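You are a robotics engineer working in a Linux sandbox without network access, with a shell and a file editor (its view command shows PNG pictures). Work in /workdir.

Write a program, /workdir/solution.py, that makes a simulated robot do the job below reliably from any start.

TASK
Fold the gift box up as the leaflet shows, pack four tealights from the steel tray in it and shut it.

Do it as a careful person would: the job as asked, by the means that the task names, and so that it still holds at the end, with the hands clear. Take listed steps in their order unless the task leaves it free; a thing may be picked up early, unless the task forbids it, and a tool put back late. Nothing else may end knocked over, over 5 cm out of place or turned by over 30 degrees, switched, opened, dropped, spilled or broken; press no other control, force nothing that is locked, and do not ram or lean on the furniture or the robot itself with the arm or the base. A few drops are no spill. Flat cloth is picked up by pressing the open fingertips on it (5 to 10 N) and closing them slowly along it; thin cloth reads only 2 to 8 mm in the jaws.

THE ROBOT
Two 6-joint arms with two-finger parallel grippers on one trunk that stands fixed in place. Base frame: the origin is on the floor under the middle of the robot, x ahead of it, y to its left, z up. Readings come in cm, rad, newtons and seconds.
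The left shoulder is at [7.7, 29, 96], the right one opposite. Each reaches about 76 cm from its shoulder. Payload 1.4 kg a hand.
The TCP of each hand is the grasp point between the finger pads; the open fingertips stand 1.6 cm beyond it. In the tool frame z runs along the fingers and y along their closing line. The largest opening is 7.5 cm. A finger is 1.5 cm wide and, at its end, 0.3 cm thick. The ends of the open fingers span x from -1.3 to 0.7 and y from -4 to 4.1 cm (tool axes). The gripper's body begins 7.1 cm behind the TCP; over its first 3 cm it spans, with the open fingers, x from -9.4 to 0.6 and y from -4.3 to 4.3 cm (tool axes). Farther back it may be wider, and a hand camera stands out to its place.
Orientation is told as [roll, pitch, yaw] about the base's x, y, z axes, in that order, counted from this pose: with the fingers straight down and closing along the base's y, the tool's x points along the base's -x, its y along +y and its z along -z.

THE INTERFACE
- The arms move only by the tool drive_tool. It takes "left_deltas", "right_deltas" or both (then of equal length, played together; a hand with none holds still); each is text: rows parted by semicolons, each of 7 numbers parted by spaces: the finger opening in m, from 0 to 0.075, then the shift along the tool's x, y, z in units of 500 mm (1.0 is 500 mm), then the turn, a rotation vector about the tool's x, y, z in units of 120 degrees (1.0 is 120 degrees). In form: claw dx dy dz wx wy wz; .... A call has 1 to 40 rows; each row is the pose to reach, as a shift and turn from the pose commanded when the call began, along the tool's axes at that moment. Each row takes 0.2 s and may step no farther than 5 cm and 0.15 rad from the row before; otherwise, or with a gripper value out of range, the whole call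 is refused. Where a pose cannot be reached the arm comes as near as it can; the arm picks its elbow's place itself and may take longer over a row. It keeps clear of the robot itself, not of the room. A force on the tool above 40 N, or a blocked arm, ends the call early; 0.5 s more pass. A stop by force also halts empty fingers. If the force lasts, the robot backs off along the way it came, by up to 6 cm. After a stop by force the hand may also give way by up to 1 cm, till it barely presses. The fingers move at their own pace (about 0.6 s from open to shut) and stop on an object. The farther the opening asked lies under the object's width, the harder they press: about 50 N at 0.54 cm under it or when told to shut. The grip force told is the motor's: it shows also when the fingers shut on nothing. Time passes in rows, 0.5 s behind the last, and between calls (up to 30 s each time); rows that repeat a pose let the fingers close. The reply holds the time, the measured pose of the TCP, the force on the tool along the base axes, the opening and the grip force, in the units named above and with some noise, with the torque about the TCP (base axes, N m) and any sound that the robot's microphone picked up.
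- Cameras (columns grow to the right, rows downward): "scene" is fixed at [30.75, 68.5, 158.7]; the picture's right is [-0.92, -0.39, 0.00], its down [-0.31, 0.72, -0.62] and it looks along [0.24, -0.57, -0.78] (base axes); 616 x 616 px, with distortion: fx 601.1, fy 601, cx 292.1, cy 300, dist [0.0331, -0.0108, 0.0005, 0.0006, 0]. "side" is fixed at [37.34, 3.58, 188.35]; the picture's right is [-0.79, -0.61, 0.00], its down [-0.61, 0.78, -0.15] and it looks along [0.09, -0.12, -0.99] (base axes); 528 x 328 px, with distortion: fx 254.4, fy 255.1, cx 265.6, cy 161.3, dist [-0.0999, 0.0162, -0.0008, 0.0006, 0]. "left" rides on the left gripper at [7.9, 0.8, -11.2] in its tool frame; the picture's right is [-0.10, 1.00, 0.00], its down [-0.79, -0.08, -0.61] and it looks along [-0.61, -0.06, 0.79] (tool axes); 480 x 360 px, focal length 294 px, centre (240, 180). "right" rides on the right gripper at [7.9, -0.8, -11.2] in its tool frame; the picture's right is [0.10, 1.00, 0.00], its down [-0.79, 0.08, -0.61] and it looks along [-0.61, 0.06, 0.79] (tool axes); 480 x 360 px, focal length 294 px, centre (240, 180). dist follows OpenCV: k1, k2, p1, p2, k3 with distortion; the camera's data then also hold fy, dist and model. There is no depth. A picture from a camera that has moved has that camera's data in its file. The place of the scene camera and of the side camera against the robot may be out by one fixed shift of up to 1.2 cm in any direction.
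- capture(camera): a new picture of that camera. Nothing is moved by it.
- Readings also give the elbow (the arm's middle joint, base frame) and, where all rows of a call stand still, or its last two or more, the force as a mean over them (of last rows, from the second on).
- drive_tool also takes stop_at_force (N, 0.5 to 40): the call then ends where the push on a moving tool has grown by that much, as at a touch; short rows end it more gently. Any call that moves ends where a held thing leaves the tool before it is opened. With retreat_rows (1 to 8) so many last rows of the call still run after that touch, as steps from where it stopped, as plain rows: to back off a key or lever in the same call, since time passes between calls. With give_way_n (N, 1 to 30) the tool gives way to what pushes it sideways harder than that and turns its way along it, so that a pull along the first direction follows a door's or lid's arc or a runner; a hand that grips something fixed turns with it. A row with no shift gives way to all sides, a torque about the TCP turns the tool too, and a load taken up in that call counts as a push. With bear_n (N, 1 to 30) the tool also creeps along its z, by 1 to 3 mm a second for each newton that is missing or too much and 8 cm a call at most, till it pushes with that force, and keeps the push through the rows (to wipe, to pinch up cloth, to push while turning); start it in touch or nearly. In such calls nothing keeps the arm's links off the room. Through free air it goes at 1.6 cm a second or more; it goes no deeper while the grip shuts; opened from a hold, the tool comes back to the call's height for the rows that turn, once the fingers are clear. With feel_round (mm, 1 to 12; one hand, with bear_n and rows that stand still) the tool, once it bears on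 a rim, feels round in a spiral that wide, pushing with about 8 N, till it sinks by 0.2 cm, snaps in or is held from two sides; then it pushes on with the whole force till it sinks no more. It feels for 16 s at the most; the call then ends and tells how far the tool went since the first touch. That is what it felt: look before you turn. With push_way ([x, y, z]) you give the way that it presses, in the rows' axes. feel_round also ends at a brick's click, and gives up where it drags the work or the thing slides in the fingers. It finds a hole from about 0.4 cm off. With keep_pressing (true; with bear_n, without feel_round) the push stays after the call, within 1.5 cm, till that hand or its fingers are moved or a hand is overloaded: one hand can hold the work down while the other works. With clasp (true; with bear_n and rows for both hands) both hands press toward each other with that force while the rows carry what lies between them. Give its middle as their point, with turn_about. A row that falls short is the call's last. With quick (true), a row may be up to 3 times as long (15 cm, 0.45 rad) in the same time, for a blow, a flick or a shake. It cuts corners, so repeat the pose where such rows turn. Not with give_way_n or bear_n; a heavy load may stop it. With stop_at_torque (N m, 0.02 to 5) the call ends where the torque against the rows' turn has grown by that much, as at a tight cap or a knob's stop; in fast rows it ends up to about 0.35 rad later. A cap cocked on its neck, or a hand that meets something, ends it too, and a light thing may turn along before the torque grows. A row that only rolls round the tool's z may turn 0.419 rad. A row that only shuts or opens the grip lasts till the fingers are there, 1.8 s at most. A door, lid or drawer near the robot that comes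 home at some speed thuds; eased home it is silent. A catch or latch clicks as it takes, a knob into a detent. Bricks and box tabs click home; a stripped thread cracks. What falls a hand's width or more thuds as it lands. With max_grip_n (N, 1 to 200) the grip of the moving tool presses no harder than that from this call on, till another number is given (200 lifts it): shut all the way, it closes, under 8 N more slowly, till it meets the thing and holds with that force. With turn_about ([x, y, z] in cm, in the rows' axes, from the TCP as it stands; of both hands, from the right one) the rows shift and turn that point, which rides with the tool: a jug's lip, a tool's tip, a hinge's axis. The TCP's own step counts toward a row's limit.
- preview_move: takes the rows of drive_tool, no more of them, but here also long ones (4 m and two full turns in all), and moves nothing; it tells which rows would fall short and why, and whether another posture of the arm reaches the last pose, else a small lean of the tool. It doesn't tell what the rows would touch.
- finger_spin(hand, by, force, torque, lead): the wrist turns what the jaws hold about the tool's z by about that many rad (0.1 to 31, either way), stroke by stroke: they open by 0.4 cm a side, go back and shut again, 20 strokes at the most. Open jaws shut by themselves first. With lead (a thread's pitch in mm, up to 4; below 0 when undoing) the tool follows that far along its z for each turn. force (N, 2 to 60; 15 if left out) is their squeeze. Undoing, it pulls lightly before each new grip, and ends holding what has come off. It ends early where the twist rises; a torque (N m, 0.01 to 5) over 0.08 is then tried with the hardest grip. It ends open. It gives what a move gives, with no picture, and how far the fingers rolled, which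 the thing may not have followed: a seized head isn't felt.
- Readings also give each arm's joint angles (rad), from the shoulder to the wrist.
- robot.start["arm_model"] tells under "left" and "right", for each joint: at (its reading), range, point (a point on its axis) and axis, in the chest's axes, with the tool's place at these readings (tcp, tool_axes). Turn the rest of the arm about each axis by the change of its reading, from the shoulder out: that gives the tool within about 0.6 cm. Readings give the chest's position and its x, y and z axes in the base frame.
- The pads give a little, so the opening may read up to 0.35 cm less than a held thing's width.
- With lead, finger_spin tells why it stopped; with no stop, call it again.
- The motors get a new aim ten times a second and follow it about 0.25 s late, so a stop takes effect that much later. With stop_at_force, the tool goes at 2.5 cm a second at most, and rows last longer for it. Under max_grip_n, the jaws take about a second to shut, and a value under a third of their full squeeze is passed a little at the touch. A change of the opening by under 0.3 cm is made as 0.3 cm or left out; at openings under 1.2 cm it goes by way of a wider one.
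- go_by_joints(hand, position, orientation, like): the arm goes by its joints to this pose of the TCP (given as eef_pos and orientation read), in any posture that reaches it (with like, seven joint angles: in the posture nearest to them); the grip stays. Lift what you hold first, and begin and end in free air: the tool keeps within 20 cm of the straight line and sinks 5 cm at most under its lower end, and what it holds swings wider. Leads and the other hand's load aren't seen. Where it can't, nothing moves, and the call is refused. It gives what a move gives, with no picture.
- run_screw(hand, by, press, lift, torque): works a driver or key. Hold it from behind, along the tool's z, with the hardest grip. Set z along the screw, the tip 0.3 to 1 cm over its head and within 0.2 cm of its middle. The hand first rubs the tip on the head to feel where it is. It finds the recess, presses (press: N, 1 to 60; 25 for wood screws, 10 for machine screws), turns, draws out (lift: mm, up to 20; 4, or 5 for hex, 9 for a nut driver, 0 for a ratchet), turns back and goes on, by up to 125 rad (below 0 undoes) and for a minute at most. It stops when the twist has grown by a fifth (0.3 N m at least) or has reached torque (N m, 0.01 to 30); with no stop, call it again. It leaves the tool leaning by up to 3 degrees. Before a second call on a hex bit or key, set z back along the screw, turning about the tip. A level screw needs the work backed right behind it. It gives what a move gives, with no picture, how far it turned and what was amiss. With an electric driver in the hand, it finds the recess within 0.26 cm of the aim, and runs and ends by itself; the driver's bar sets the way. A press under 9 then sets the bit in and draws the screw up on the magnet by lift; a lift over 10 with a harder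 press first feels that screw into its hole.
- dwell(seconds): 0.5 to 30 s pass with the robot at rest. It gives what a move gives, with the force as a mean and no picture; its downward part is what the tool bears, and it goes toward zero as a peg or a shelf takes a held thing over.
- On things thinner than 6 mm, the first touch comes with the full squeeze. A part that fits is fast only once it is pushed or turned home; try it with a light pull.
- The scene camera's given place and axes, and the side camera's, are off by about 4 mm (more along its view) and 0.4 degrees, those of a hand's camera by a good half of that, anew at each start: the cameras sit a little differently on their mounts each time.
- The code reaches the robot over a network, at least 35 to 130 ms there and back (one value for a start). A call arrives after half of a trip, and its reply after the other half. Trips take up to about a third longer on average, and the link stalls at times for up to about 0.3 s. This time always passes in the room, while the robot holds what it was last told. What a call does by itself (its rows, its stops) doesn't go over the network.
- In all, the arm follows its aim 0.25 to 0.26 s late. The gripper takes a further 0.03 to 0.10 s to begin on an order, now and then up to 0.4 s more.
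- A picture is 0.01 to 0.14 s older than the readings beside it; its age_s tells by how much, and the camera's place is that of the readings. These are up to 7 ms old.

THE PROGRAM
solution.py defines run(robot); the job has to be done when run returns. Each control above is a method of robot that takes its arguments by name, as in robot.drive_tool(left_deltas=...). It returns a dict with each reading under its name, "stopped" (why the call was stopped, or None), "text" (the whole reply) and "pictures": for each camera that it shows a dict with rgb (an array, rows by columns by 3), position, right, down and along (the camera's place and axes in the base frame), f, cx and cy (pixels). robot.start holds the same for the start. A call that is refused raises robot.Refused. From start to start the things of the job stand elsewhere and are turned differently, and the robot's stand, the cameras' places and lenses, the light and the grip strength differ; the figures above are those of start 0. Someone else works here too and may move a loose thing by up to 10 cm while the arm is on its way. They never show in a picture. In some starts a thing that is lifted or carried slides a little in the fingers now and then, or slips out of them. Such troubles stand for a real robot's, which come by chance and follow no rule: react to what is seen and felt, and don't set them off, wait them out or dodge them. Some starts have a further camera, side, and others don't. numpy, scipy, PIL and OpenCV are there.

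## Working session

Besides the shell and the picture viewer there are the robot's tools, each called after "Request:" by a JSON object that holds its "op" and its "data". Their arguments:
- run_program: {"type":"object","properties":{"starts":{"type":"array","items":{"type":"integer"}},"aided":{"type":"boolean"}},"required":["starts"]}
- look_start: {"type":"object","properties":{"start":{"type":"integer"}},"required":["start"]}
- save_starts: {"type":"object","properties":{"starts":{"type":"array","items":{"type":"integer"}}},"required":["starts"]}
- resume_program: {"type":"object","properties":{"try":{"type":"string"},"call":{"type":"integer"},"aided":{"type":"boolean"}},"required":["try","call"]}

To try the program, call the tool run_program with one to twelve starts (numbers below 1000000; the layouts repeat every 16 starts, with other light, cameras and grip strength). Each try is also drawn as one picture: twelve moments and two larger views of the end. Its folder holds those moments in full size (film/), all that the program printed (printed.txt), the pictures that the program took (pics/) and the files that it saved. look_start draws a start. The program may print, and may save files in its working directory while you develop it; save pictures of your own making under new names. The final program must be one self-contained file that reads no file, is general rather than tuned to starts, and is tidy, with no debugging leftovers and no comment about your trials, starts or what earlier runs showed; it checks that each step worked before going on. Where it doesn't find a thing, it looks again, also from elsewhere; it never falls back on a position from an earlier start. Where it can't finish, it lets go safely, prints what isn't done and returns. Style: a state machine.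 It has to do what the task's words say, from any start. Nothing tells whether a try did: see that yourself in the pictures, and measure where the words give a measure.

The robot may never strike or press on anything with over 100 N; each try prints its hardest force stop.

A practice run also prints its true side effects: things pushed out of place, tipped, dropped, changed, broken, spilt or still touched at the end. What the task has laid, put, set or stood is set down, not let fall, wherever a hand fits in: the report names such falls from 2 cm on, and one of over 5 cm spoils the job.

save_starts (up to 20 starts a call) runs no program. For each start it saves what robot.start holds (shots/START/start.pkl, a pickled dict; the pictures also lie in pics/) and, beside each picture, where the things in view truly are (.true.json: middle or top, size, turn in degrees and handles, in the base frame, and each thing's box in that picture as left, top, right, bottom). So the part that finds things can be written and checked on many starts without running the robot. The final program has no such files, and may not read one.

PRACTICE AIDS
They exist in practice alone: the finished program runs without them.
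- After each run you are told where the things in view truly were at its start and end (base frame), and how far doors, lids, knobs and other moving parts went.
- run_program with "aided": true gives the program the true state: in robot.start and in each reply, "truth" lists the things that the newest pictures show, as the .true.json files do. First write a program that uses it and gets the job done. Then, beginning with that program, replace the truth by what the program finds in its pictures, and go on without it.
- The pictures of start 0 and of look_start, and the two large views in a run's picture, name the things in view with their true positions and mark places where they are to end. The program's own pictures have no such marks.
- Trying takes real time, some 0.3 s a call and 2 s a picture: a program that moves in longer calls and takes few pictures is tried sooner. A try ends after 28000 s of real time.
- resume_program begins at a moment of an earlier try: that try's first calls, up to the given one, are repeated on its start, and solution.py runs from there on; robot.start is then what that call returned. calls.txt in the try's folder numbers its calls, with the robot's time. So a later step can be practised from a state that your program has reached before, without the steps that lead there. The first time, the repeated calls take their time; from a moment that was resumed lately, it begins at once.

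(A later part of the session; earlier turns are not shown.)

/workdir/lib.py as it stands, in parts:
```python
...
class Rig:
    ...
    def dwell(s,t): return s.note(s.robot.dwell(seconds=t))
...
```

```bash
cd /workdir; sed -n 1,230p ex.py
```

```text
from dev import *
L,R=HANDS
class X:
    def __init__(s,b): s.b=b; s.be=b.belief; s.spy=b.robot
    def ang(s,name):
        t=s.spy.truth.get(NAME[name]); return t['now'] if t else 0.0
    def tot(s,name): return s.ang('rim')+s.ang('inner') if name in('rim','inner') else s.ang(name)
    def cheat(s,shift=0.7):
        for n in HINGES:
            if abs(s.ang(n))>1: s.be.expect_angle(n,s.ang(n),2)
        s.be.expect_shift(shift,2)
    def goto(s,H,name,along):
        b=s.b; a=b.arms[H]; C=crease_frame(s.be,name,along); yaw=best_yaw(a,C)
        b.swing(H,C@pose(attitude(yaw,0),[-1,0,14])); s.cheat(); look(b,H); return yaw
    def pinch(s,H,name,along,r,yaw,d=None,tmax=30,end=None,N=16,P=30,hold=0,top=None,step=1):
        b=s.b; a=b.arms[H]; be=s.be; spy=s.spy
        C=crease_frame(be,name,along)
        b.move(H,Stop(C@pose(attitude(yaw,0),[-1,0,8]),7.5)); s.cheat(); look(b,H)
        C=crease_frame(be,name,along); a0=max(0,s.tot(name))
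        dmax=7.0-r*cos(a0)-(0.3 if a0>5 else 0); d=dmax if d is None else min(d,dmax)
        side=np.sign((attitude(yaw)[:,1])[0]); t0=0
        def S(t,g,P,share=1.0,gap=None,v=1.0):
            return Stop(C@pose(ry(t+t0)@attitude(yaw,0),[d-g/2*cos(t),0,0.26+g/2*sin(t)]),gap,[0,0,-P],v,side*g/2*share)
        def state():
            m=inverse(C)@a.tip; y=m[:3,1]*side
            return -np.degrees(np.arcsin(y[2])),m[:3,3]+y*a.opening/2
        def txt():
            t,p=state(); return '%.0f(g%.1f t%.0f x%.1f)'%(s.tot(name),a.opening,t,p[0])
        b.move(H,Stop(C@pose(attitude(yaw,0),[d-3.75,0,1]),7.5)); b.settle(H)
        b.move(H,S(-2,7.5,0,v=0.7),S(-2,7.5,20,0)); print('%s yaw %d a0 %.0f d %.2f: down %s'%(name,yaw,a0,d,txt()),end=' ')
        t0=state()[0]+2; g0=d+r*cos(a0); sh=0.4 if a0<5 else 0.9
        rows=a.commands(a.steps([S(-2,7.5,26,sh)]))
        rows+=[(q[0],max(0,g0-2.0)) for q in a.commands(a.steps([S(-2,g0,26,sh)]*5))]
        b.play({H:rows},max_grip_n=N); a.gap=g0-2; print('catch',txt(),end=' ')
        if a0<5: d=a.opening-r
        ov=r*sin(a0)
        def geom(A):
            x,z=d+r*cos(A),r*sin(A); c=np.hypot(x,z)
            return np.degrees(np.arctan2(z,x)-np.arcsin(ov/c))-2*max(0,1-(A-a0)/30),np.sqrt(c*c-ov*ov)
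        path=[]
        for A in np.arange(a0,top or 120,5):
            t,g=geom(A)
            if t>tmax: break
            path.append((t,g))
            if A-t>65: break
        if end is not None:
            t,g=path[-1]; gend=max(0.25,d*cos(t)+r*cos(end-t)+0.26)
            for gg in np.linspace(g,gend,7)[1:]: path.append((t,gg))
        for i in range(0,len(path),step):
            try: b.move(H,*[S(t,g,P,gap=max(0,g-2,path[-1][1]-0.3 if end else 0),v=0.6) for t,g in path[i:i+step]]); print(txt(),end=' ')
            except Stopped: t,g=state()[0],a.opening; hold=0; break
            t,g=path[min(i+step,len(path))-1]
        for h in range(hold if a.opening<g+0.6 else 0): b.wait(15); print('hold',txt(),end=' ')
        a.gap=a.opening; b.move(H,S(t,6.5,P*0.6,gap=6.5,v=0.5),S(t,6.5,0))
        m=S(t,6.5,0); m.tip=m.tip@pose(place=(0,0,-5)); b.move(H,m,Stop(C@pose(attitude(yaw,0),[-1,0,9]),7.5))
        b.view(H); print('\n   -> rest',spy.angles(),spy.box())
    def park(s,H):
        a=s.b.arms[H]; m=a.aimed_tip.copy(); m[2,3]=max(m[2,3],s.be.table+13); s.b.move(H,Stop(m,speed=4))
        k=1 if H==L else -1
        s.b.swing(H,pose(attitude(0),[30,42*k,94]))
    def hold(s,H,xy,att,P=15,see=True):
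        b=s.b
        b.swing(H,s.be.box@pose(att,[*xy,13]))
        if see: look(b,H)
        B=s.be.box
        b.move(H,Stop(b.arms[H].aimed_tip,0),max_grip_n=200)
        b.move(H,Stop(B@pose(att,[*xy,2]),0,speed=4),Stop(B@pose(att,[*xy,0.2]),speed=1),Stop(B@pose(att,[*xy,0.2]),0,[0,0,-P]))
        say(b,H,'holding')
    def unhold(s,H):
        a=s.b.arms[H]; m=a.aimed_tip.copy(); s.b.move(H,Stop(m)); s.park(H)

def leaning(yaw,toward,lean): return rz(toward)@ry(lean)@rz(-toward)@attitude(yaw)
def spheres_of(arm,tip,near=None):
    q=arm.solve(tip,near)+arm.belief.offsets(arm.hand); d,an=apart(tip,arm.chain.tip(q))
    return arm_spheres(arm.chain,q)+(d+10*an,)
def gap_between(A,B): return (np.linalg.norm(A[0][:,None]-B[0],axis=2)-A[1][:,None]-B[1]).min()
def card_points(be,angles=None):
    P=panel_poses(be.box,angles or be.angles); p=np.vstack([apply(P[n],PANELS[n].samples) for n in NAMES]); return p[p[:,2]>be.table+1]
def choose_hold(b,H,places,others,cards):
    be=b.belief; a=b.arms[H]; o=b.arms[L if H==R else R]; O=[spheres_of(o,t) for t in others]; print('other shortfall',np.round([x[2] for x in O],1))
    O=(np.vstack([x[0] for x in O]),np.concatenate([x[1] for x in O])); best=[]
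    for xy in places:
        p=apply(be.box,[*xy,0.2]); off=p-a.chain.points[0]; bearing=np.degrees(np.arctan2(off[1],off[0]))
        for roll in (-90,-45,0,45,90):
            for tw,lean in [(0,0)]+[(t,l) for t in (-60,-30,0,30,60) for l in (20,35)]:
                T=pose(leaning(bearing+roll,bearing+180+tw,lean),p); S=spheres_of(a,T)
                g1=gap_between(S,O); g2=min(gap_between((S[0][1:],S[1][1:]),(cards,np.zeros(len(cards)))),(S[0][3:,2]-S[1][3:]).min()-be.table)
                best.append((min(g1,4)+2*min(g2,1.5)-5*S[2]-0.02*lean-0.005*abs(roll),xy,roll,tw,lean,round(float(g1),1),round(float(g2),1),round(float(S[2]),1),T))
    best=max(best,key=lambda t:t[0]); print('hold',best[1:-1]); return best[-1]
def hold_at(x,H,T,P=22):
    b=x.b; B0=x.be.box; up=lambda h: pose(place=(0,0,h))@x.be.box@inverse(B0)@T
    b.swing(H,up(11)); b.move(H,Stop(b.arms[H].aimed_tip,0),max_grip_n=200); look(b,H)
    b.move(H,Stop(up(2),speed=4),Stop(up(0),speed=1),Stop(up(0),0,[0,0,-P])); say(b,H,'holding')
def flatten(s,H,name,along,r,yaw,target,d=5.2,t1=28,N=25,P=26,hold=0):
    b=s.b; a=b.arms[H]; be=s.be; spy=s.spy
    C=crease_frame(be,name,along)
    b.move(H,Stop(C@pose(attitude(yaw,0),[0.5,0,9]),7.5)); s.cheat(); look(b,H)
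    C=crease_frame(be,name,along); a0=max(0,s.tot(name)); d=min(d,6.7-r*cos(a0)); side=np.sign((attitude(yaw)[:,1])[0]); t0=0
    def S(t,g,P,share=1.0,gap=None,v=1.0):
        return Stop(C@pose(ry(t+t0)@attitude(yaw,0),[d-g/2*cos(t),0,0.26+g/2*sin(t)]),gap,[0,0,-P],v,side*g/2*share)
    def state():
        m=inverse(C)@a.tip; y=m[:3,1]*side
        return -np.degrees(np.arcsin(y[2])),m[:3,3]+y*a.opening/2
    def txt():
        t,p=state(); return '%.0f(g%.1f t%.0f x%.1f)'%(s.tot(name),a.opening,t,p[0])
    b.move(H,Stop(C@pose(attitude(yaw,0),[d-3.75,0,1]),7.5)); b.settle(H)
    b.move(H,S(-2,7.5,0,v=0.7),S(-2,7.5,20,0),max_grip_n=N); print('%s yaw %d a0 %.0f d %.2f: down %s'%(name,yaw,a0,d,txt()),end=' ')
    t0=state()[0]+2
    def gap(A,t):
        if A-t<90: return d*cos(t)+r*cos(A-t)-0.25
        return (d*sin(A)+0.13*(1+cos(A))-0.3*cos(A-t))/sin(A-t)-0.4
    b.move(H,S(0,7.5,P),S(5,gap(a0,5),P,gap=gap(a0,5)))
    for A in np.linspace(a0,target,5)[1:]:
        t=min(t1,5+(A-a0)*0.5); g=gap(A,t); b.move(H,S(t,g,P,gap=g,v=0.6)); print('%.0f:'%A,txt(),end=' ')
    if hold: b.wait(hold); print('hold',txt(),end=' ')
    b.move(H,S(t,7.5,P*0.6,gap=7.5,v=0.5),S(10,7.5,P*0.3),S(10,7.5,0))
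    m=S(10,7.5,0); m.tip=m.tip@pose(place=(0,0,-5)); b.move(H,m,Stop(C@pose(attitude(yaw,0),[0.5,0,9]),7.5))
    b.view(H); print('\n   -> rest',spy.angles(),spy.box())
def carry(s,H,name,goal,along=0):
    b=s.b; be=s.be; a=b.arms[H]; C=crease_frame(be,name,along); yaw=best_yaw(a,C,tilts=(0,))
    G=pose(attitude(yaw),[0,0,1.8]); up=pose(place=(0,0,7))
    b.swing(H,C@pose(place=(0,0,11))@G); b.move(H,Stop(C@up@G,4)); s.cheat(0.3); look(b,H); C=crease_frame(be,name,along)
    b.move(H,Stop(C@pose(place=(0,0,4))@G),Stop(C@G,speed=1.5)); b.settle(H); b.move(H,Stop(C@G,0),Stop(C@G,0),max_grip_n=25); say(b,H,'gripped')
    held=inverse(a.tip)@be.box; T=pose(rz(goal[2]),[goal[0],goal[1],be.table]); way=T@inverse(be.box)@C@G; lift=pose(place=(0,0,0.3))
    b.move(H,Stop(lift@C@G),Stop(lift@way,speed=1.5),Stop(way)); b.settle(H); now=a.tip@held; say(b,H,'carried')
    b.move(H,Stop(way,4),Stop(way,4),Stop(up@way)); be.expect_shift(0.5,2,now); s.cheat(0); look(b,H); print(s.spy.box())
def ear_way(b,H,name,box=None):
    be=b.belief; a=b.arms[H]; k=1 if name[-1]=='+' else -1; f=-1 if 'front' in name else 1; ang=dict(be.angles); box=be.box if box is None else box
    rad=4.2 if f<0 else 3.8
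    def at(A,off=0,z=1.2):
        ang[name]=A; P=panel_poses(box,ang)[name]; p=apply(P,[k*(8.15+1.0),f*(8.32+rad),-off]); n=-P[:3,2]; p[2]=be.table+z
        out=np.degrees(np.arctan2(n[1],n[0])); o=p-a.chain.points[0]; bearing=np.degrees(np.arctan2(o[1],o[0]))
        mid=np.degrees(np.arctan2(*(f*box[1::-1,1]))); rel=wrap(mid-bearing)+(wrap(out-mid) if A>90 else 0); fin=np.clip(rel,-108,108)
        att=leaning(bearing+fin,out,np.interp(A,[110,135],[0,22])*sin(min(90,abs(rel-fin)*1.5))); g=np.interp(A,[100,120],[4,0])
        sd=np.sign(k*box[:3,0]@attitude(mid)[:,1])
        return Stop(pose(att,p)@pose(place=(-0.7,-sd*g/2,0)),g,speed=1.5)
    return at
def trace(b,H,stops,limit=4,gain=0.5,tag=''):
    a=b.arms[H]
    for st in stops:
        b.move(H,*(st if isinstance(st,list) else [st])); a.insist(limit,gain)
        if tag: say(b,H,tag+' %s'%np.round(a.extra[:3],1))
def ear(s,H,name,end=155,air=False):
    b=s.b; be=s.be; a=b.arms[H]; at=ear_way(b,H,name); a0=be.angles[name]; up=lambda m,h: Stop(pose(place=(0,0,h))@m.tip,m.gap,speed=1.5)
    b.swing(H,up(at(a0,1.5),10).tip); b.move(H,Stop(a.aimed_tip,at(a0).gap),max_grip_n=200); s.cheat(0.3); look(b,H); at=ear_way(b,H,name); a0=be.angles[name]
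    if air:
        b.move(H,up(at(a0,1.5),6)); b.settle(H)
        for As in ((0,15,30,40),(55,70,85,100),(115,130,145,155)): b.move(H,*[up(at(A),6) for A in As]); say(b,H,'air')
    b.move(H,up(at(a0,1.5),5),at(a0,1.5)); b.settle(H)
    trace(b,H,[[at(A-10),at(A)] for A in (15,40,65,90,112,134,end)]+[at(end)],tag='e')
    m=at(115); a.extra[:]=0
    b.move(H,at(end-20),m,up(m,8)); s.cheat(0.3); b.view(H); say(b,H,'rest')
def u(A): return np.array([-cos(A),sin(A)])
def chain_point(th,phi,s,off=0.13):
    return [0,0.13]+4.77*u(th)+0.68*u(th+0.55*phi)+s*u(th+phi)+off*u(th+phi-90)
def nudge(s,H,name,along=-2,to=0.5):
    b=s.b; be=s.be; a=b.arms[H]; C=crease_frame(be,name,along); yaw=best_yaw(a,C,tilts=(0,)); r=4.75*cos(min(90,s.ang(name)))
    P=lambda x,z,v=2.5: Stop(C@pose(attitude(yaw),[x+2,0,z]),4,speed=v)
    b.swing(H,P(-r-1.5,11).tip); b.move(H,P(-r-1.5,7),P(-r-1.5,3.2),P(-r-0.5,3.2)); trace(b,H,[P(-0.2,3.2,1),P(to,3.2,1)],tag='n'); b.wait(5); a.extra[:]=0
    b.move(H,P(-1.7,3.2,1),P(-1.7,9)); b.view(H); say(b,H,'nudged')
class Roll:
    def __init__(s,b,H):
        s.C=crease_frame(b.belief,'front',0); s.yaw=best_yaw(b.arms[H],s.C); s.side=np.sign(attitude(s.yaw)[0,1])
    def F(s,t,xz,g=0): return s.C@pose(ry(-t)@attitude(s.yaw),[xz[0]+g/2*cos(t),0,xz[1]+g/2*sin(t)])
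    def outer(s,t,xz,g,f=(0,0),v=1.5): return Stop(s.F(t,xz,g),g,s.C[:3,:3]@[f[0],0,f[1]],v,-s.side*g/2)
    def inner(s,t,xz,g,f=(0,0),v=1.5): return Stop(s.F(t,xz,-g),g,s.C[:3,:3]@[f[0],0,f[1]],v,s.side*g/2)
def rake(x,H,r):
    b=x.b; a=b.arms[H]; th0=x.ang('front'); ph0=x.tot('inner')
    def edge(th,phi): return chain_point(th,phi,4.68)-1.1*u(125)-[0.3,0]
    e=edge(th0,ph0)
    b.move(H,r.inner(-15,e+[-1.5,4],4.5,v=2.5),r.inner(-15,e+[-1.2,0],4.5),max_grip_n=200); b.settle(H)
    for th,phi in ((th0+3,ph0+10),(58,38),(66,57)):
        trace(b,H,[r.inner(-15,edge(th,phi),4.5,1.3*u(th+phi+110))],tag='%d %d'%(th,phi))
    for th,phi,t in ((73,73,-8),(79,88,5),(83,102,18),(85,120,15),(87,138,10),(88,156,5),(89,170,2)):
        p=chain_point(th,phi,3.5,0.2); n=u(th-90); g=(0.13-(p-[0,0.13])@n)/(-(np.array([cos(t),sin(t)])@n))
        g=max(g,4.5) if phi<95 else g
        trace(b,H,[r.inner(t,p,g,2.2*u(min(th+phi+90,260)),1)],limit=6,tag='%d %d g%.1f'%(th,phi,g))
    b.move(H,r.inner(0,(0.4,1.6),0,(2,0)),r.inner(0,(0.4,1.6),0,(2,0))); say(b,H,'squeezed')
    trace(b,H,[r.inner(0,(0.6,1.6),0,(2,0))]*2,limit=6,tag='push'); a.extra[:]=0
    b.move(H,r.inner(0,(1.9,1.8),3),r.inner(0,(1.9,9),3)); x.cheat(0.3); look(b,H); say(b,H,'rest')
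def tuck(x,H,r,S=3.6):
    b=x.b; a=b.arms[H]; th0=x.ang('front'); ph0=x.tot('inner')
    def st(th,phi,t,f=0,extra=0,lift=0):
        p=chain_point(th,phi,S,0.2+lift); n=u(th-90); g=(0.13-(p-[0,0.13])@n)/(-(np.array([cos(t),sin(t)])@n))
        return r.inner(t,p,min(7.5,g+extra),f*u(min(th+phi+100,265)),1)
    b.move(H,r.inner(30,(-1,12),7.5),st(th0,ph0,50,0,1.5,1.5),max_grip_n=200); b.settle(H); say(b,H,'over')
    for th,phi,t in ((76,ph0+8,48),(79,80,40),(82,97,30),(84,113,20),(85,130,12)):
        trace(b,H,[st(th,phi,t,2.0)],limit=6,tag='%d %d'%(th,phi))
    trace(b,H,[r.outer(5,(-0.3,z),3.3,(0,-2),1) for z in (1.8,0.9,0.3,0.2)],limit=7,tag='deep')
    a.extra[:]=0
    for g in (2.4,1.8,1.2,0): b.move(H,r.outer(0,(-0.1,0.35),g,(1,-1),1),r.outer(0,(-0.1,0.35),g,(1,-1),1)); say(b,H,'close')
    trace(b,H,[r.outer(0,(0.4,0.35),0,(2,0))]*2,limit=6,tag='push'); a.extra[:]=0
    b.move(H,r.inner(0,(1.9,1.0),3),r.inner(0,(1.9,9),3)); x.cheat(0.3); look(b,H); say(b,H,'rest')
def grip_front(x,H,X=0):
    b=x.b; a=b.arms[H]; r=Roll(b,H); P=lambda z,g,f=0: Stop(pose(place=X*b.belief.box[:3,0])@r.F(0,(0.33,z)),g,[0,0,-f])
    b.move(H,P(8,4),P(1.5,4)); b.settle(H); b.move(H,P(1.5,0),P(1.5,0),P(1.5,0,5),max_grip_n=30); say(b,H,'gripped')
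def ear_b(x,H,name,end=166,lead=2.85,z=3.0,rad=2.9):
    b=x.b; be=b.belief; a=b.arms[H]; k=1 if name[-1]=='+' else -1; f=-1 if 'front' in name else 1
    att=attitude(-90*f if lead>1 else 90*f)
    def at(e,off=0,up=0,out=0.7):
        c=np.array([k*8.15,f*8.32])+rad*np.array([-k*sin(e),f*cos(e)])+(0.13+off)*np.array([k*cos(e),f*sin(e)])
        pad=k*c[0]+(0.35 if e<90 else 0); g=max(0.0 if e<40 else 0.5,8.28+out-pad)
        return Stop(be.box@pose(att,[k*(pad+g/2),c[1]+f*lead,z+up]),g,speed=1.5)
    e0=x.ang(name)
    b.swing(H,at(e0,1.3,8).tip); x.cheat(0.3); look(b,H)
    b.move(H,at(e0,1.3,4),at(e0,1.3),max_grip_n=200); b.settle(H); say(b,H,'by')
    trace(b,H,[[at(A-10),at(A)] for A in (25,50,75,100,122,142) if A>e0+10],tag='e'); a.extra[:]=0
    b.move(H,at(end,out=0),at(end,out=0)); say(b,H,'pinched')
    m=at(120); b.move(H,at(140),m,at(120,up=6)); b.view(H); say(b,H,'rest')
def easy_yaw(a,places,yaws):
    def cost(y):
        c=0
        for p in places:
            T=pose(attitude(y),p); d,an=a.shortfall(T); c+=d+10*an+0.1*abs(a.solve(T)[5])
        return c
    return min(yaws,key=cost)
def ear_c(x,H,name,end=160,z=3.2,rad=3.0):
    b=x.b; be=b.belief; a=b.arms[H]; k=1 if name[-1]=='+' else -1; f=-1 if 'front' in name else 1
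    byaw=np.degrees(be.x[2]); yaw=easy_yaw(a,[apply(be.box,[k*10,f*11.3,z])],[byaw+s+d for s in(90,-90) for d in (-20,-10,0,10,20)])
    att=attitude(yaw); corners=np.array([(0.7,0.5,0),(0.7,-0.5,0),(-1.1,0.35,0),(-1.1,-0.35,0)])@att.T
    def at(e,off=0,up=0):
        n=be.box[:3,:3]@[k*cos(e),f*sin(e),0]; d=be.box[:3,:3]@[-k*sin(e),f*cos(e),0]
        w=np.exp(-(corners@n)/0.15); c=w@corners/w.sum()
        p=apply(be.box,[k*8.15,f*8.32,z+up])+rad*d+(0.13+off-(corners@n).min())*n-(c@d)*d
        return Stop(pose(att,p),0,speed=1.5)
    e0=x.ang(name); print(name,'yaw',yaw,'short',a.shortfall(at(0,1.2).tip))
    b.swing(H,at(e0,1.2,8).tip); x.cheat(0.3); look(b,H)
    b.move(H,at(e0,1.2,4),at(e0,1.2),max_grip_n=200); b.settle(H); say(b,H,'by')
    trace(b,H,[[at(A-12),at(A)] for A in (25,50,75,100,122,142,end) if A>e0+10]+[at(end)],tag='e'); a.extra[:]=0
    b.move(H,at(135),at(110),at(85,0.5),at(85,0.5,up=7)); b.view(H); say(b,H,'rest')
```

```bash
cd /workdir; sed -n 230,440p ex.py; cat solution.py
```

```text
    b.move(H,at(135),at(110),at(85,0.5),at(85,0.5,up=7)); b.view(H); say(b,H,'rest')
def drag_tray(x,goal):
    b=x.b; a=b.arms[R]; t=x.spy.truth['steel tray']; c=np.array([*t['centre'][:2],74.4]); att=attitude(0); g=np.array([*goal,74.4])
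    b.swing(R,pose(att,c+[0,0,12])); b.move(R,Stop(a.aimed_tip,0),max_grip_n=200); b.move(R,Stop(pose(att,c+[0,0,3]),0)); b.settle(R)
    b.move(R,Stop(pose(att,c),0,speed=1),Stop(pose(att,c),0,[0,0,-7])); d=(g-c)/np.linalg.norm(g-c)
    b.move(R,Stop(pose(att,g),0,[0,0,-7]+3*d,1.5)); print('tip',a.tip[:3,3],x.spy.truth['steel tray']['centre'],x.spy.truth['steel tray']['yaw'])
    m=a.tip; b.move(R,Stop(m),Stop(pose(place=(0,0,12))@m)); b.view(R); print(x.spy.truth['steel tray']['centre'],x.spy.truth['steel tray']['yaw'],[l['centre'] for l in x.spy.lights])
def ear_p(x,H,name,end=162,z=3.2,rad=3.0,g=4):
    b=x.b; be=b.belief; a=b.arms[H]; k=1 if name[-1]=='+' else -1; f=-1 if 'front' in name else 1
    byaw=np.degrees(be.x[2]); yaw=easy_yaw(a,[apply(be.box,[k*7.5,f*11.3,z])],[byaw+90*f+d for d in (-30,-20,-10,0,10,20,30)])
    att=attitude(yaw); sd=np.sign(k*be.box[:3,0]@att[:,1]); corners=np.array([(0.7,sd*g/2,0),(0.7,sd*(g/2+0.5),0),(-1.1,sd*g/2,0),(-1.1,sd*(g/2+0.35),0)])@att.T
    def at(e,off=0,up=0):
        n=be.box[:3,:3]@[k*cos(e),f*sin(e),0]; d=be.box[:3,:3]@[-k*sin(e),f*cos(e),0]
        w=np.exp(-(corners@n)/0.15); c=w@corners/w.sum()
        p=apply(be.box,[k*8.15,f*8.32,z+up])+rad*d+(0.13+off-(corners@n).min())*n-(c@d)*d
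        return Stop(pose(att,p),g,speed=1.5)
    e0=x.ang(name); print(name,'yaw',yaw,'short',np.round(a.shortfall(at(0,1.2).tip),2))
    b.swing(H,at(e0,1.2,8).tip); b.move(H,Stop(a.aimed_tip,4.5),max_grip_n=200); x.cheat(0.3); look(b,H)
    b.move(H,at(e0,1.2,4),at(e0,1.2)); b.settle(H)
    trace(b,H,[[at(A-12),at(A)] for A in (30,65,100,130,end) if A>e0+10]+[at(end)],tag='e'); b.wait(4); a.extra[:]=0
    b.move(H,at(135),at(110),at(85,0.5),at(85,0.5,up=7)); b.view(H); say(b,H,'rest')
def move_box(x,H,goal):
    b=x.b; be=b.belief; a=b.arms[H]; held=inverse(a.tip)@be.box; T=pose(rz(goal[2]),[goal[0],goal[1],be.table]); way=T@inverse(be.box)@a.aimed_tip
    b.move(H,Stop(a.aimed_tip),Stop(way,speed=1.5)); b.settle(H); b.move(H,Stop(way,None,[0,0,-5])); be.expect_shift(0.5,2,a.tip@held); say(b,H,'moved')
def raise_panel(x,H,name,along,r,target,want):
    yaw=x.goto(H,name,along)
    for k in range(6):
        a0=x.ang(name)
        if a0>=want: break
        if a0<8: x.pinch(H,name,along,r,yaw,top=40,step=9)
        elif a0<22: x.pinch(H,name,along,r,yaw,tmax=35,step=4)
        elif a0<55: x.pinch(H,name,along,r,yaw,d=3.4,tmax=36,end=135,N=14,step=5)
        else: flatten(x,H,name,along,r,yaw,target,d=4.6)
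        if a0>=55: break
def lid_point(th,phi,s,off=0.13): return [0,0.13]+4.77*u(th)+s*u(th+phi)+off*u(th+phi-90)
class Lid(Roll):
    def __init__(s,b,H):
        s.C=crease_frame(b.belief,'back',0); s.yaw=best_yaw(b.arms[H],s.C,x=-8,tilts=(0,-30)); s.side=np.sign(attitude(s.yaw)[0,1])
def lift_lid(x,H):
    b=x.b; a=b.arms[H]; r=Lid(b,H); print('yaw',r.yaw)
    def at(A,g,back=0):
        p=lid_point(A*0.93,A*0.07,16.3,0)+(1.7+back)*u(A+92); return Stop(r.F(-A,p),g,speed=2)
    b.swing(H,at(0,4,8).tip); x.cheat(0.3); look(b,H); r=Lid(b,H)
    b.move(H,at(0,4,4),at(0,4)); b.settle(H); b.grip(H,0,18); say(b,H,'gripped')
    b.move(H,*[at(A,0) for A in (10,20,30,40,52)]); say(b,H,'lifted')
    b.move(H,*[at(A,0) for A in (40,30,20)]); b.grip(H,5); b.move(H,at(20,5,5)); say(b,H,'let go')
    b.move(H,Stop(r.F(10,(-19,15)),7.5)); x.cheat(0.3); x.be.expect_angle('back',10,6); x.be.expect_angle('lid',0,4); look(b,H)
def shut_lid(x,H,O):
    b=x.b; a=b.arms[H]; r=Lid(b,H); th,ph=x.be.angles['back'],x.be.angles['lid']; e=lid_point(th,ph,16.3); print('lid end',e,th,ph,x.spy.truth['gift box lid flap']); assert e[1]>0.9
    b.move(H,r.outer(50,(e[0]-3.5,9),7.5,v=3),r.outer(50,(e[0]-2.5,max(0.5,e[1]-2.5)),7.5),r.outer(50,(e[0]+2,max(0.5,e[1]-2.5)),7.5)); say(b,H,'under')
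    for way in (((22,12,50,14.3),(34,20,50,14.3)),((44,28,50,14.3),(52,38,48,14.3),(58,47,45,14.3))):
        b.move(H,*[r.outer(t,lid_point(th,ph,s),7.5,0.5*u(th+ph+90),2) for th,ph,t,s in way]); say(b,H,'up')
    f=Roll(b,O); o=b.arms[O]
    b.move(O,Stop(f.F(0,(0.33,1.5)),3),Stop(f.F(0,(0.33,6.5))),Stop(f.F(30,(-3,6.5)),0),Stop(f.F(35,(-1.5,1.8))),Stop(f.F(35,(-0.5,1.8))),max_grip_n=200); say(b,O,'stop')
    save(None,b,'upright')
    for th,ph,t,s in ((63,57,40,14),(67,68,35,13.6),(70,78,30,13.2),(72,86,25,12.8),(74,93,22,12.5),(80,94,20,12.5)):
        trace(b,H,[r.outer(t,lid_point(th,ph,s),7.5,1.0*u(th+ph+90),1.5)],tag='%d %d'%(th,ph))
    a.extra[:]=0
    assert x.ang('lid')>72; b.move(H,r.outer(20,lid_point(88,92,13),7.5,(1,-4),1)); say(b,H,'down')
    b.move(H,r.outer(20,lid_point(91,89,13),7.5,(2,-8),1)); say(b,H,'press'); b.wait(3)
    save(None,b,'pressed')
    b.move(H,r.outer(20,lid_point(90,90,13),7.5),r.outer(20,lid_point(90,90,13)+[0,9],7.5)); b.view(H); b.wait(3); say(b,H,'rest'); print(b.heard)
def pack(x,H):
    b=x.b; be=b.belief; a=b.arms[H]; t=x.spy.truth['steel tray']['centre']; z=be.table
    def lights(v,h=2.1): return v.find_tealights(be.camera(v)[0],be.table+h)
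    def at(p,h,back=0,g=7,v=2.5,lean=None):
        o=p-a.chain.points[0]; lean=np.clip((np.hypot(o[0],o[1])-43)*3,0,35)
        return Stop(pose(attitude(np.degrees(np.arctan2(o[1],o[0])),-lean),[p[0],p[1],z+h])@pose(place=(0,0,-back)),g,speed=v)
    b.swing(H,at(np.array(t)-[5,0,0],20,lean=0).tip); b.grip(H,7.5); v=b.view(H); be.see_fingertips(v); todo=lights(v)
    if len(todo)==3: i=np.argmax([np.linalg.norm(todo[k-1]-todo[k-2]) for k in range(3)]); todo.append(todo[i-1]+todo[i-2]-todo[i])
    print('lights',np.round(todo,1),[l['centre'] for l in x.spy.lights])
    for p,(X,Y) in zip(todo,((-3.1,-2.7),(3.1,-2.7),(-3.1,3.5),(3.1,3.5))):
        b.move(H,at(p,1,11,v=4)); v=b.view(H); p=min(lights(v),key=lambda q:np.linalg.norm(q-p))
        b.move(H,at(p,1,2.8),at(p,1,-0.2,v=1.2)); b.settle(H); b.grip(H,0,12); say(b,H,'took %s'%np.round(p,1))
        place=apply(be.box,[X,Y,0])
        b.move(H,at(p,11,g=0),at(place,1,11,g=0,v=4)); x.cheat(0.3); v=look(b,H)
        held=v.find_tealights(be.camera(v)[0],a.tip[2,3]+1.3); off=min([q-a.tip[:3,3] for q in held],key=np.linalg.norm) if held else None; print('held',off,a.opening,a.joints)
        off=np.zeros(3) if off is None or np.linalg.norm(off[:2])>1.5 else off*[1,1,0]
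        place=apply(be.box,[X,Y,0])-off
        b.move(H,at(place,6.8,0,0),at(place,3.4,0,0)); b.settle(H); b.move(H,at(place,0.55,0,0,v=1)); say(b,H,'set'); b.grip(H,6.2); b.move(H,at(place,11,0,6.2))
    b.view(H); I=inverse(pose(rz(x.spy.truth['gift box']['yaw']),x.spy.truth['gift box']['centre'])); print(np.round([apply(I,l['centre']) for l in x.spy.lights],1))
def front_stop(x,O,z=3.0):
    b=x.b; f=Roll(b,O)
    b.swing(O,f.F(35,(-3,10))); b.move(O,Stop(b.arms[O].aimed_tip,0),max_grip_n=200); b.move(O,Stop(f.F(35,(-2,z))),Stop(f.F(35,(-0.6,z)),speed=1)); say(b,O,'stop')
def shut_lid(x,H,O):
    b=x.b; a=b.arms[H]; r=Lid(b,H); b.swing(H,r.F(10,(-19,15))); b.grip(H,7.5); x.cheat(0.3); look(b,H); r=Lid(b,H)
    th,ph=x.be.angles['back'],x.be.angles['lid']; e=lid_point(th,ph,16.3); print('lid end',e,th,ph); assert e[1]>0.9
    b.move(H,r.outer(50,(e[0]-3.5,9),7.5,v=3),r.outer(50,(e[0]-2.5,max(0.5,e[1]-2.5)),7.5),r.outer(50,(e[0]+2,max(0.5,e[1]-2.5)),7.5)); say(b,H,'under')
    for way in (((18,8,50,14.3),(35,11,50,14)),((55,12,50,13.8),(75,14,48,13.5)),((88,24,45,13.2),(90,36,42,13))):
        b.move(H,*[r.outer(t,lid_point(th,ph,s),7.5,0.5*u(th+ph+90),2) for th,ph,t,s in way]); say(b,H,'up'); b.view('scene')
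    for th,ph,t,s in ((90,48,40,13),(89,60,35,13),(86,72,30,13),(83,82,25,13),(83,88,22,13),(85,91,20,13)):
        trace(b,H,[r.outer(t,lid_point(th,ph,s),7.5,1.0*u(th+ph+90),1.5)],tag='%d %d'%(th,ph)); b.view('scene')
    a.extra[:]=0
    assert x.ang('lid')>72; b.move(H,r.outer(20,lid_point(88,92,13),7.5,(1,-4),1)); say(b,H,'down'); b.view('scene')
    b.move(H,r.outer(20,lid_point(91,89,13),7.5,(2,-8),1)); say(b,H,'press'); b.wait(3); b.view('scene')
    save(None,b,'pressed')
    b.move(H,r.outer(20,lid_point(90,90,13),7.5),r.outer(20,lid_point(90,90,13)+[0,9],7.5)); b.view(H); b.wait(3); say(b,H,'rest'); print(b.heard)
def lift_by_wing(x,H,name):
    b=x.b; be=b.belief; a=b.arms[H]; k=1 if name[-1]=='+' else -1; yaw=best_yaw(a,crease_frame(be,name,24)); tilt=x.ang(name)-90
    def at(A,g,back=0,rel=0.33):
        ang=dict(be.angles,back=A*0.8,lid=A*0.2); P=panel_poses(be.box,ang); p=apply(P[name],[k*(7.65+1.9),24,0.13])
        att=(crease_frame(be,name,24) if A==0 else C)[:3,:3]@ry(tilt)@attitude(yaw); att=rotation(be.box[:3,0]*np.radians(A*(1-rel)))@att
        return Stop(pose(att,p)@pose(place=(0,0,-back)),g,speed=2)
    b.swing(H,at(0,4,9).tip); x.cheat(0.3); look(b,H); C=crease_frame(be,name,24)
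    b.move(H,at(0,4,4),at(0,4)); b.settle(H); b.grip(H,0,12); say(b,H,'gripped')
    for As in ((10,20,30,40),(52,65)): b.move(H,*[at(A,0) for A in As]); say(b,H,'lifted')
    b.wait(2); b.move(H,*[at(A,0) for A in (52,40,28)]); b.grip(H,4); b.move(H,at(28,4,6)); say(b,H,'let go')
    be.expect_angle('back',15,6); be.expect_angle('lid',0,4)
def shut_lid(x,H,O):
    b=x.b; a=b.arms[H]; r=Lid(b,H); b.swing(H,r.F(10,(-19,19))); b.grip(H,7.5); x.be.expect_shift(0.5,2); look(b,H); r=Lid(b,H)
    th,ph=x.be.angles['back'],x.be.angles['lid']; e=lid_point(th,ph,16.3); print('lid end',e,th,ph); assert e[1]>0.9
    z=max(0.5,e[1]-2.5)
    b.move(H,r.outer(50,(e[0]-4,e[1]+7),7.5,v=3),r.outer(50,(e[0]-2.5,z),7.5),r.outer(50,(e[0]+2,z),7.5)); say(b,H,'under')
    for way in (((th+10,8,50,14.3),(max(th+15,35),11,50,14),(55,12,50,13.8),(75,14,48,13.5)),((88,24,45,13.2),(90,36,42,13),(90,48,38,13),(90,60,32,13),(90,70,26,13))):
        b.move(H,*[r.outer(t,lid_point(th,ph,s),7.5,0.5*u(th+ph+90),2) for th,ph,t,s in way]); say(b,H,'up')
    b.move(H,r.outer(22,lid_point(90,80,13),7.5,(0,-1),1),r.outer(20,lid_point(90,88,13),7.5,(0,-1),1)); say(b,H,'low')
    if a.tip[2,3]-a.aimed_tip[2,3]>1.2:
        b.move(H,r.outer(26,lid_point(90,70,13),7.5,(0,-1),1)); b.settle(H); say(b,H,'eased')
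        f=Roll(b,O); b.move(O,Stop(f.F(35,(-1.5,3))),Stop(f.F(35,(-1.5,7.6))),Stop(f.F(35,(0,7.6)))); b.settle(O); say(b,O,'by')
        trace(b,O,[Stop(f.F(35,(1.8,7.6)),force=f.C[:3,0],speed=0.7)]*2,tag='nudge')
        b.move(H,r.outer(22,lid_point(82,88,13),7.5,(0,-2),1)); say(b,H,'in'); b.arms[O].extra[:]=0
        b.move(O,Stop(f.F(35,(-2.5,7.6))),Stop(f.F(35,(-2.5,3))),Stop(f.F(35,(-0.6,3)))); say(b,H,'now')
    b.move(H,r.outer(20,lid_point(90,90,13),7.5,(0,-4),1)); say(b,H,'down'); b.view('scene')
    assert x.ang('lid')>81
    b.move(H,r.outer(20,lid_point(90,90,13),7.5,(0,-12),1)); say(b,H,'press'); b.wait(3); b.view('scene')
    save(None,b,'pressed')
    b.move(H,r.outer(20,lid_point(90,90,13),7.5),r.outer(20,lid_point(90,90,13)+[0,9],7.5)); b.view(H); say(b,H,'rest'); b.wait(10); say(b,H,'rest'); print(b.heard)
def unfold(x,H,name,A,z=2.3):
    b=x.b; be=b.belief; a=b.arms[H]; C=crease_frame(be,name,0); yaw=best_yaw(a,C,tilts=(0,))
    P=lambda X,Z,v=2.5: Stop(C@pose(attitude(yaw),[X+0.3,0,Z]),0,speed=v)
    b.swing(H,P(2,11).tip); b.grip(H,0); b.move(H,P(2,z)); trace(b,H,[P(-z/np.tan(np.radians(A)),z,1)]*2,tag='u'); b.wait(3); a.extra[:]=0
    b.move(H,P(1,z),P(1,10)); b.view(H); say(b,H,'unfolded')
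def shut_lid(x,H,O):
    b=x.b; a=b.arms[H]; r=Lid(b,H); b.swing(H,r.F(10,(-19,19))); b.grip(H,7.5); x.be.expect_shift(0.5,2); look(b,H); r=Lid(b,H)
    th,ph=x.be.angles['back'],x.be.angles['lid']; e=lid_point(th,ph,16.3); print('lid end',e,th,ph); assert e[1]>0.9
    z=max(0.5,e[1]-2.5)
    b.move(H,r.outer(50,(e[0]-4,e[1]+7),7.5,v=3),r.outer(50,(e[0]-2.5,z),7.5),r.outer(50,(e[0]+2,z),7.5)); say(b,H,'under')
    for way in (((th+10,8,50,14.3),(max(th+15,35),11,50,14),(55,12,50,13.8),(75,14,48,13.5)),((88,24,45,13.2),(90,36,42,13),(90,48,38,13),(90,60,32,13),(90,70,26,13))):
        b.move(H,*[r.outer(t,lid_point(th,ph,s),7.5,0.5*u(th+ph+90),2) for th,ph,t,s in way]); say(b,H,'up')
    f=Roll(b,O); b.move(O,Stop(f.F(35,(-2.5,3))),Stop(f.F(35,(-2.5,7.6))),Stop(f.F(35,(-1,7.6)))); b.settle(O); say(b,O,'by')
    trace(b,O,[Stop(f.F(35,(1.8,7.6)),force=f.C[:3,0],speed=0.7)]*2,tag='nudge')
    b.move(H,r.outer(22,lid_point(82,88,13),7.5,(0,-2),1)); say(b,H,'in'); b.arms[O].extra[:]=0
    b.move(O,Stop(f.F(35,(-2.5,7.6))),Stop(f.F(35,(-2.5,3))),Stop(f.F(35,(-0.6,3)))); say(b,H,'now')
    b.move(H,r.outer(20,lid_point(90,86,13),7.5,(0,-2),1)); say(b,H,'down'); b.view('scene')
    assert x.ang('lid')>81
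    b.move(H,r.outer(20,lid_point(90,90,13),7.5,(1,-4),0.3)); say(b,H,'down'); b.view('scene')
    b.move(H,r.outer(20,lid_point(90,90,13),7.5,(4,-22),1)); say(b,H,'press'); b.wait(8); b.view('scene')
    save(None,b,'pressed')
    b.move(H,r.outer(20,lid_point(90,90,13),7.5),r.outer(20,lid_point(90,90,13)+[0,4],7.5)); say(b,H,'up4')
    b.move(H,r.outer(20,lid_point(90,90,13)+[0,19],7.5)); b.view(H); say(b,H,'rest'); b.wait(5); b.view('scene'); say(b,H,'rest'); print(b.heard)
def shut_lid(x,H,O):
    b=x.b; a=b.arms[H]; o=b.arms[O]; r=Lid(b,H); b.swing(H,r.F(10,(-19,19))); b.grip(H,7.5); x.be.expect_shift(0.5,2); look(b,H); r=Lid(b,H)
    th,ph=x.be.angles['back'],x.be.angles['lid']; e=lid_point(th,ph,16.3); print('lid end',e,th,ph); assert e[1]>0.9
    z=max(0.5,e[1]-2.5)
    b.move(H,r.outer(50,(e[0]-4,e[1]+7),7.5,v=3),r.outer(50,(e[0]-2.5,z),7.5),r.outer(50,(e[0]+2,z),7.5)); say(b,H,'under')
    for way in (((th+10,8,50,14.3),(max(th+15,35),11,50,14),(55,12,50,13.8),(75,14,48,13.5)),((88,24,45,13.2),(90,36,42,13),(90,48,42,13),(90,60,40,13))):
        b.move(H,*[r.outer(t,lid_point(th,ph,s),7.5,0.5*u(th+ph+90),2) for th,ph,t,s in way]); say(b,H,'up')
    top=lambda ph,F=1,v=1.5: r.outer(35,lid_point(90,ph,12,0.3),0,F*u(ph+180),v)
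    b.move(H,top(68)); b.settle(H); say(b,H,'held')
    f=Roll(b,O)
    def on_flap(ph,F,rad=2.8,off=0,push=0,v=1.2):
        A=90+ph+F; p=lid_point(90,ph,16.3,0)+rad*u(A)+(0.85+off)*u(A-90); n=u(A+90)*push
        return Stop(f.F(35,(17.3-p[0],p[1])),0,f.C[:3,:3]@[-n[0],0,n[1]],v)
    F0=x.ang('flap')
    b.move(O,Stop(f.F(35,(-3,3))),Stop(f.F(35,(-3.5,10.5))),on_flap(68,F0,off=1.2)); b.settle(O); say(b,O,'by')
    for F in (70,88,104):
        b.move(O,on_flap(68,F-8,push=2),on_flap(68,F,push=2.5)); say(b,O,'F%d'%F)
    for ph,F in ((73,104),(77,104),(80,101)):
        b.move_both({H:[top(ph)],O:[on_flap(ph,F,min(2.8,16.3*cos(ph)-0.9),push=2.5)]}); say(b,O,'in %d'%ph); say(b,H)
    b.move(O,Stop(f.F(35,(-1.5,7))),Stop(f.F(35,(-2.5,3))),Stop(f.F(35,(-0.6,3)))); say(b,H,'now')
    b.move(H,top(86,2)); say(b,H,'down'); b.view('scene')
    assert x.ang('lid')>80
    b.move(H,top(90,6)); say(b,H,'press'); b.wait(2); b.view('scene')
    save(None,b,'pressed')
    b.move(H,top(90,0),top(80,0)); say(b,H,'up4')
    b.move(H,r.outer(20,lid_point(90,90,13)+[0,16],7.5)); b.view(H); say(b,H,'rest')
    for k in range(5): b.wait(12); b.view(H); say(b,H,'rest')
def raise_lid(x,H):
    b=x.b; a=b.arms[H]; r=Lid(b,H); b.swing(H,r.F(10,(-19,19))); b.grip(H,7.5); x.be.expect_shift(0.5,2); look(b,H); r=Lid(b,H)
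    th,ph=x.be.angles['back'],x.be.angles['lid']; e=lid_point(th,ph,16.3); print('lid end',e,th,ph); assert e[1]>0.9
    z=max(0.5,e[1]-2.5)
    b.move(H,r.outer(50,(e[0]-4,e[1]+7),7.5,v=3),r.outer(50,(e[0]-2.5,z),7.5),r.outer(50,(e[0]+2,z),7.5)); say(b,H,'under')
    way=((th+10,8,50,14.3),(max(th+15,35),11,50,14),(55,12,50,13.8),(75,14,48,13.5),(88,24,45,13.2),(90,36,42,13))
    b.move(H,*[r.outer(t,lid_point(th,ph,s),7.5,0.5*u(th+ph+90),2) for th,ph,t,s in way]); say(b,H,'up'); b.wait(1.5)
    b.move(H,r.outer(45,lid_point(80,22,13),7.5,v=2),r.outer(48,lid_point(55,15,13.5),7.5,v=2),r.outer(50,lid_point(55,15,13.5)+[-11,2],7.5)); b.view('scene'); say(b,H,'raised')
def shut_lid(x,H,O,s=6.3):
    b=x.b; a=b.arms[H]; o=b.arms[O]; x.be.expect_angle('back',50,5); x.be.expect_angle('lid',13,4); x.be.expect_shift(0.5,1); look(b,H); r=Lid(b,H); f=Roll(b,O)
    th0,ph0=x.be.angles['back'],x.be.angles['lid']; print('from',th0,ph0)
    def on_lid(th,ph,off=0,F=1.0,v=1.5):
        t=np.interp(th+ph,[65,90,120,157,180],[50,42,38,34,14]); n=u(th+ph+90); S=np.interp(th+ph,[157,180],[s,s+0.6])
        return r.inner(t,lid_point(th,ph,S,0.13+off+0.35*max(0,n@[cos(t),sin(t)])),7.5,F*n,v)
    ph1=max(ph0+10,25)
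    b.move(H,on_lid(th0,ph0,4,0,2.5),on_lid(th0,ph0,0.5,0),on_lid((th0+90)/2,(ph0+ph1)/2),on_lid(90,ph1)); say(b,H,'upright')
    b.move(H,*[on_lid(90,ph,F=2) for ph in np.linspace(ph1,67,4)[1:]]); b.settle(H); b.view('scene'); say(b,H,'held')
    P=lambda X,Z,F=0,v=1.2,t=18: Stop(f.F(t,(X,Z)),0,F*f.C[:3,0],v)
    b.move(O,P(-3,3,t=35,v=2.5),P(-4,8.5,v=2.5)); b.settle(O); be=x.be; be.expect_angle('back',90.3,0.5); be.expect_angle('lid',65,4); be.expect_angle('flap',be.angles['flap'],3); look(b,O); say(b,O,'by')
    f=Roll(b,O); ph0=be.angles['lid']; F0=be.angles['flap']
    def flap(ph,F,rad):
        p=lid_point(90,ph,16.3,0)+rad*u(90+ph+F); return np.array([17.3-p[0],p[1]])
    e0=flap(ph0,F0,3.83); e1=flap(ph0,88,3.83)
    b.move(O,P(*(e0-[1.3,1.2])),P(*(e0-[0.3,1.2]),1),P(*(e1-[0.3,0.3]),3)); say(b,O,'folded')
    b.move(O,P(*(flap(ph0,103,2.3)-[0.5,0]),4)); say(b,O,'face')
    for ph in (ph0+5,77,83):
        b.move_both({H:[on_lid(90,ph+2,F=4,v=0.5)],O:[P(*np.maximum(flap(ph,103,2.3)-[0.5,0],[0,5.3]),4,v=0.8)]}); say(b,O,'in %d'%ph); say(b,H)
    b.move_both({H:[on_lid(90,86,F=5,v=0.5)],O:[P(0.3,5.8),P(-2.5,5.8)]}); say(b,H,'now')
    b.move(H,on_lid(90,90,F=5)); say(b,H,'down'); b.view('scene')
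    b.move(H,on_lid(90,90,F=10)); say(b,H,'press'); b.wait(2); b.view('scene')
    save(None,b,'pressed')
    b.move(H,on_lid(90,90,F=0),on_lid(90,90,2.5,F=0)); say(b,H,'up')
    b.move(H,on_lid(90,90,12,F=0,v=3)); b.view(H); say(b,H,'rest')
    for k in range(3): b.wait(10); b.view('scene'); b.view(H); say(b,H,'rest')
import sys; sys.path.insert(0,'/workdir')
from ex import *
def run(robot):
    _,b=restore('/workdir/runs/059_start4/packed.pkl',robot); x=X(b); be=b.belief
    b.robot.only=('back','lid','w+','w-','flap')
    lift_by_wing(x,R,'wing+')
    raise_lid(x,R)
    shut_lid(x,R,L); b.view('scene')
```

```bash
cd /workdir; cp solution.py v/last_experiment.py; cat > solution.py <<'EOF'
import time, os
def run(robot):
    t=time.time(); print('begin', time.strftime('%H:%M:%S'), os.getpid())
    for k in range(2): robot.dwell(seconds=15)
    print('end', time.strftime('%H:%M:%S'), time.time()-t, list(robot.start['pictures']))
EOF
```

```text
(no output)
```

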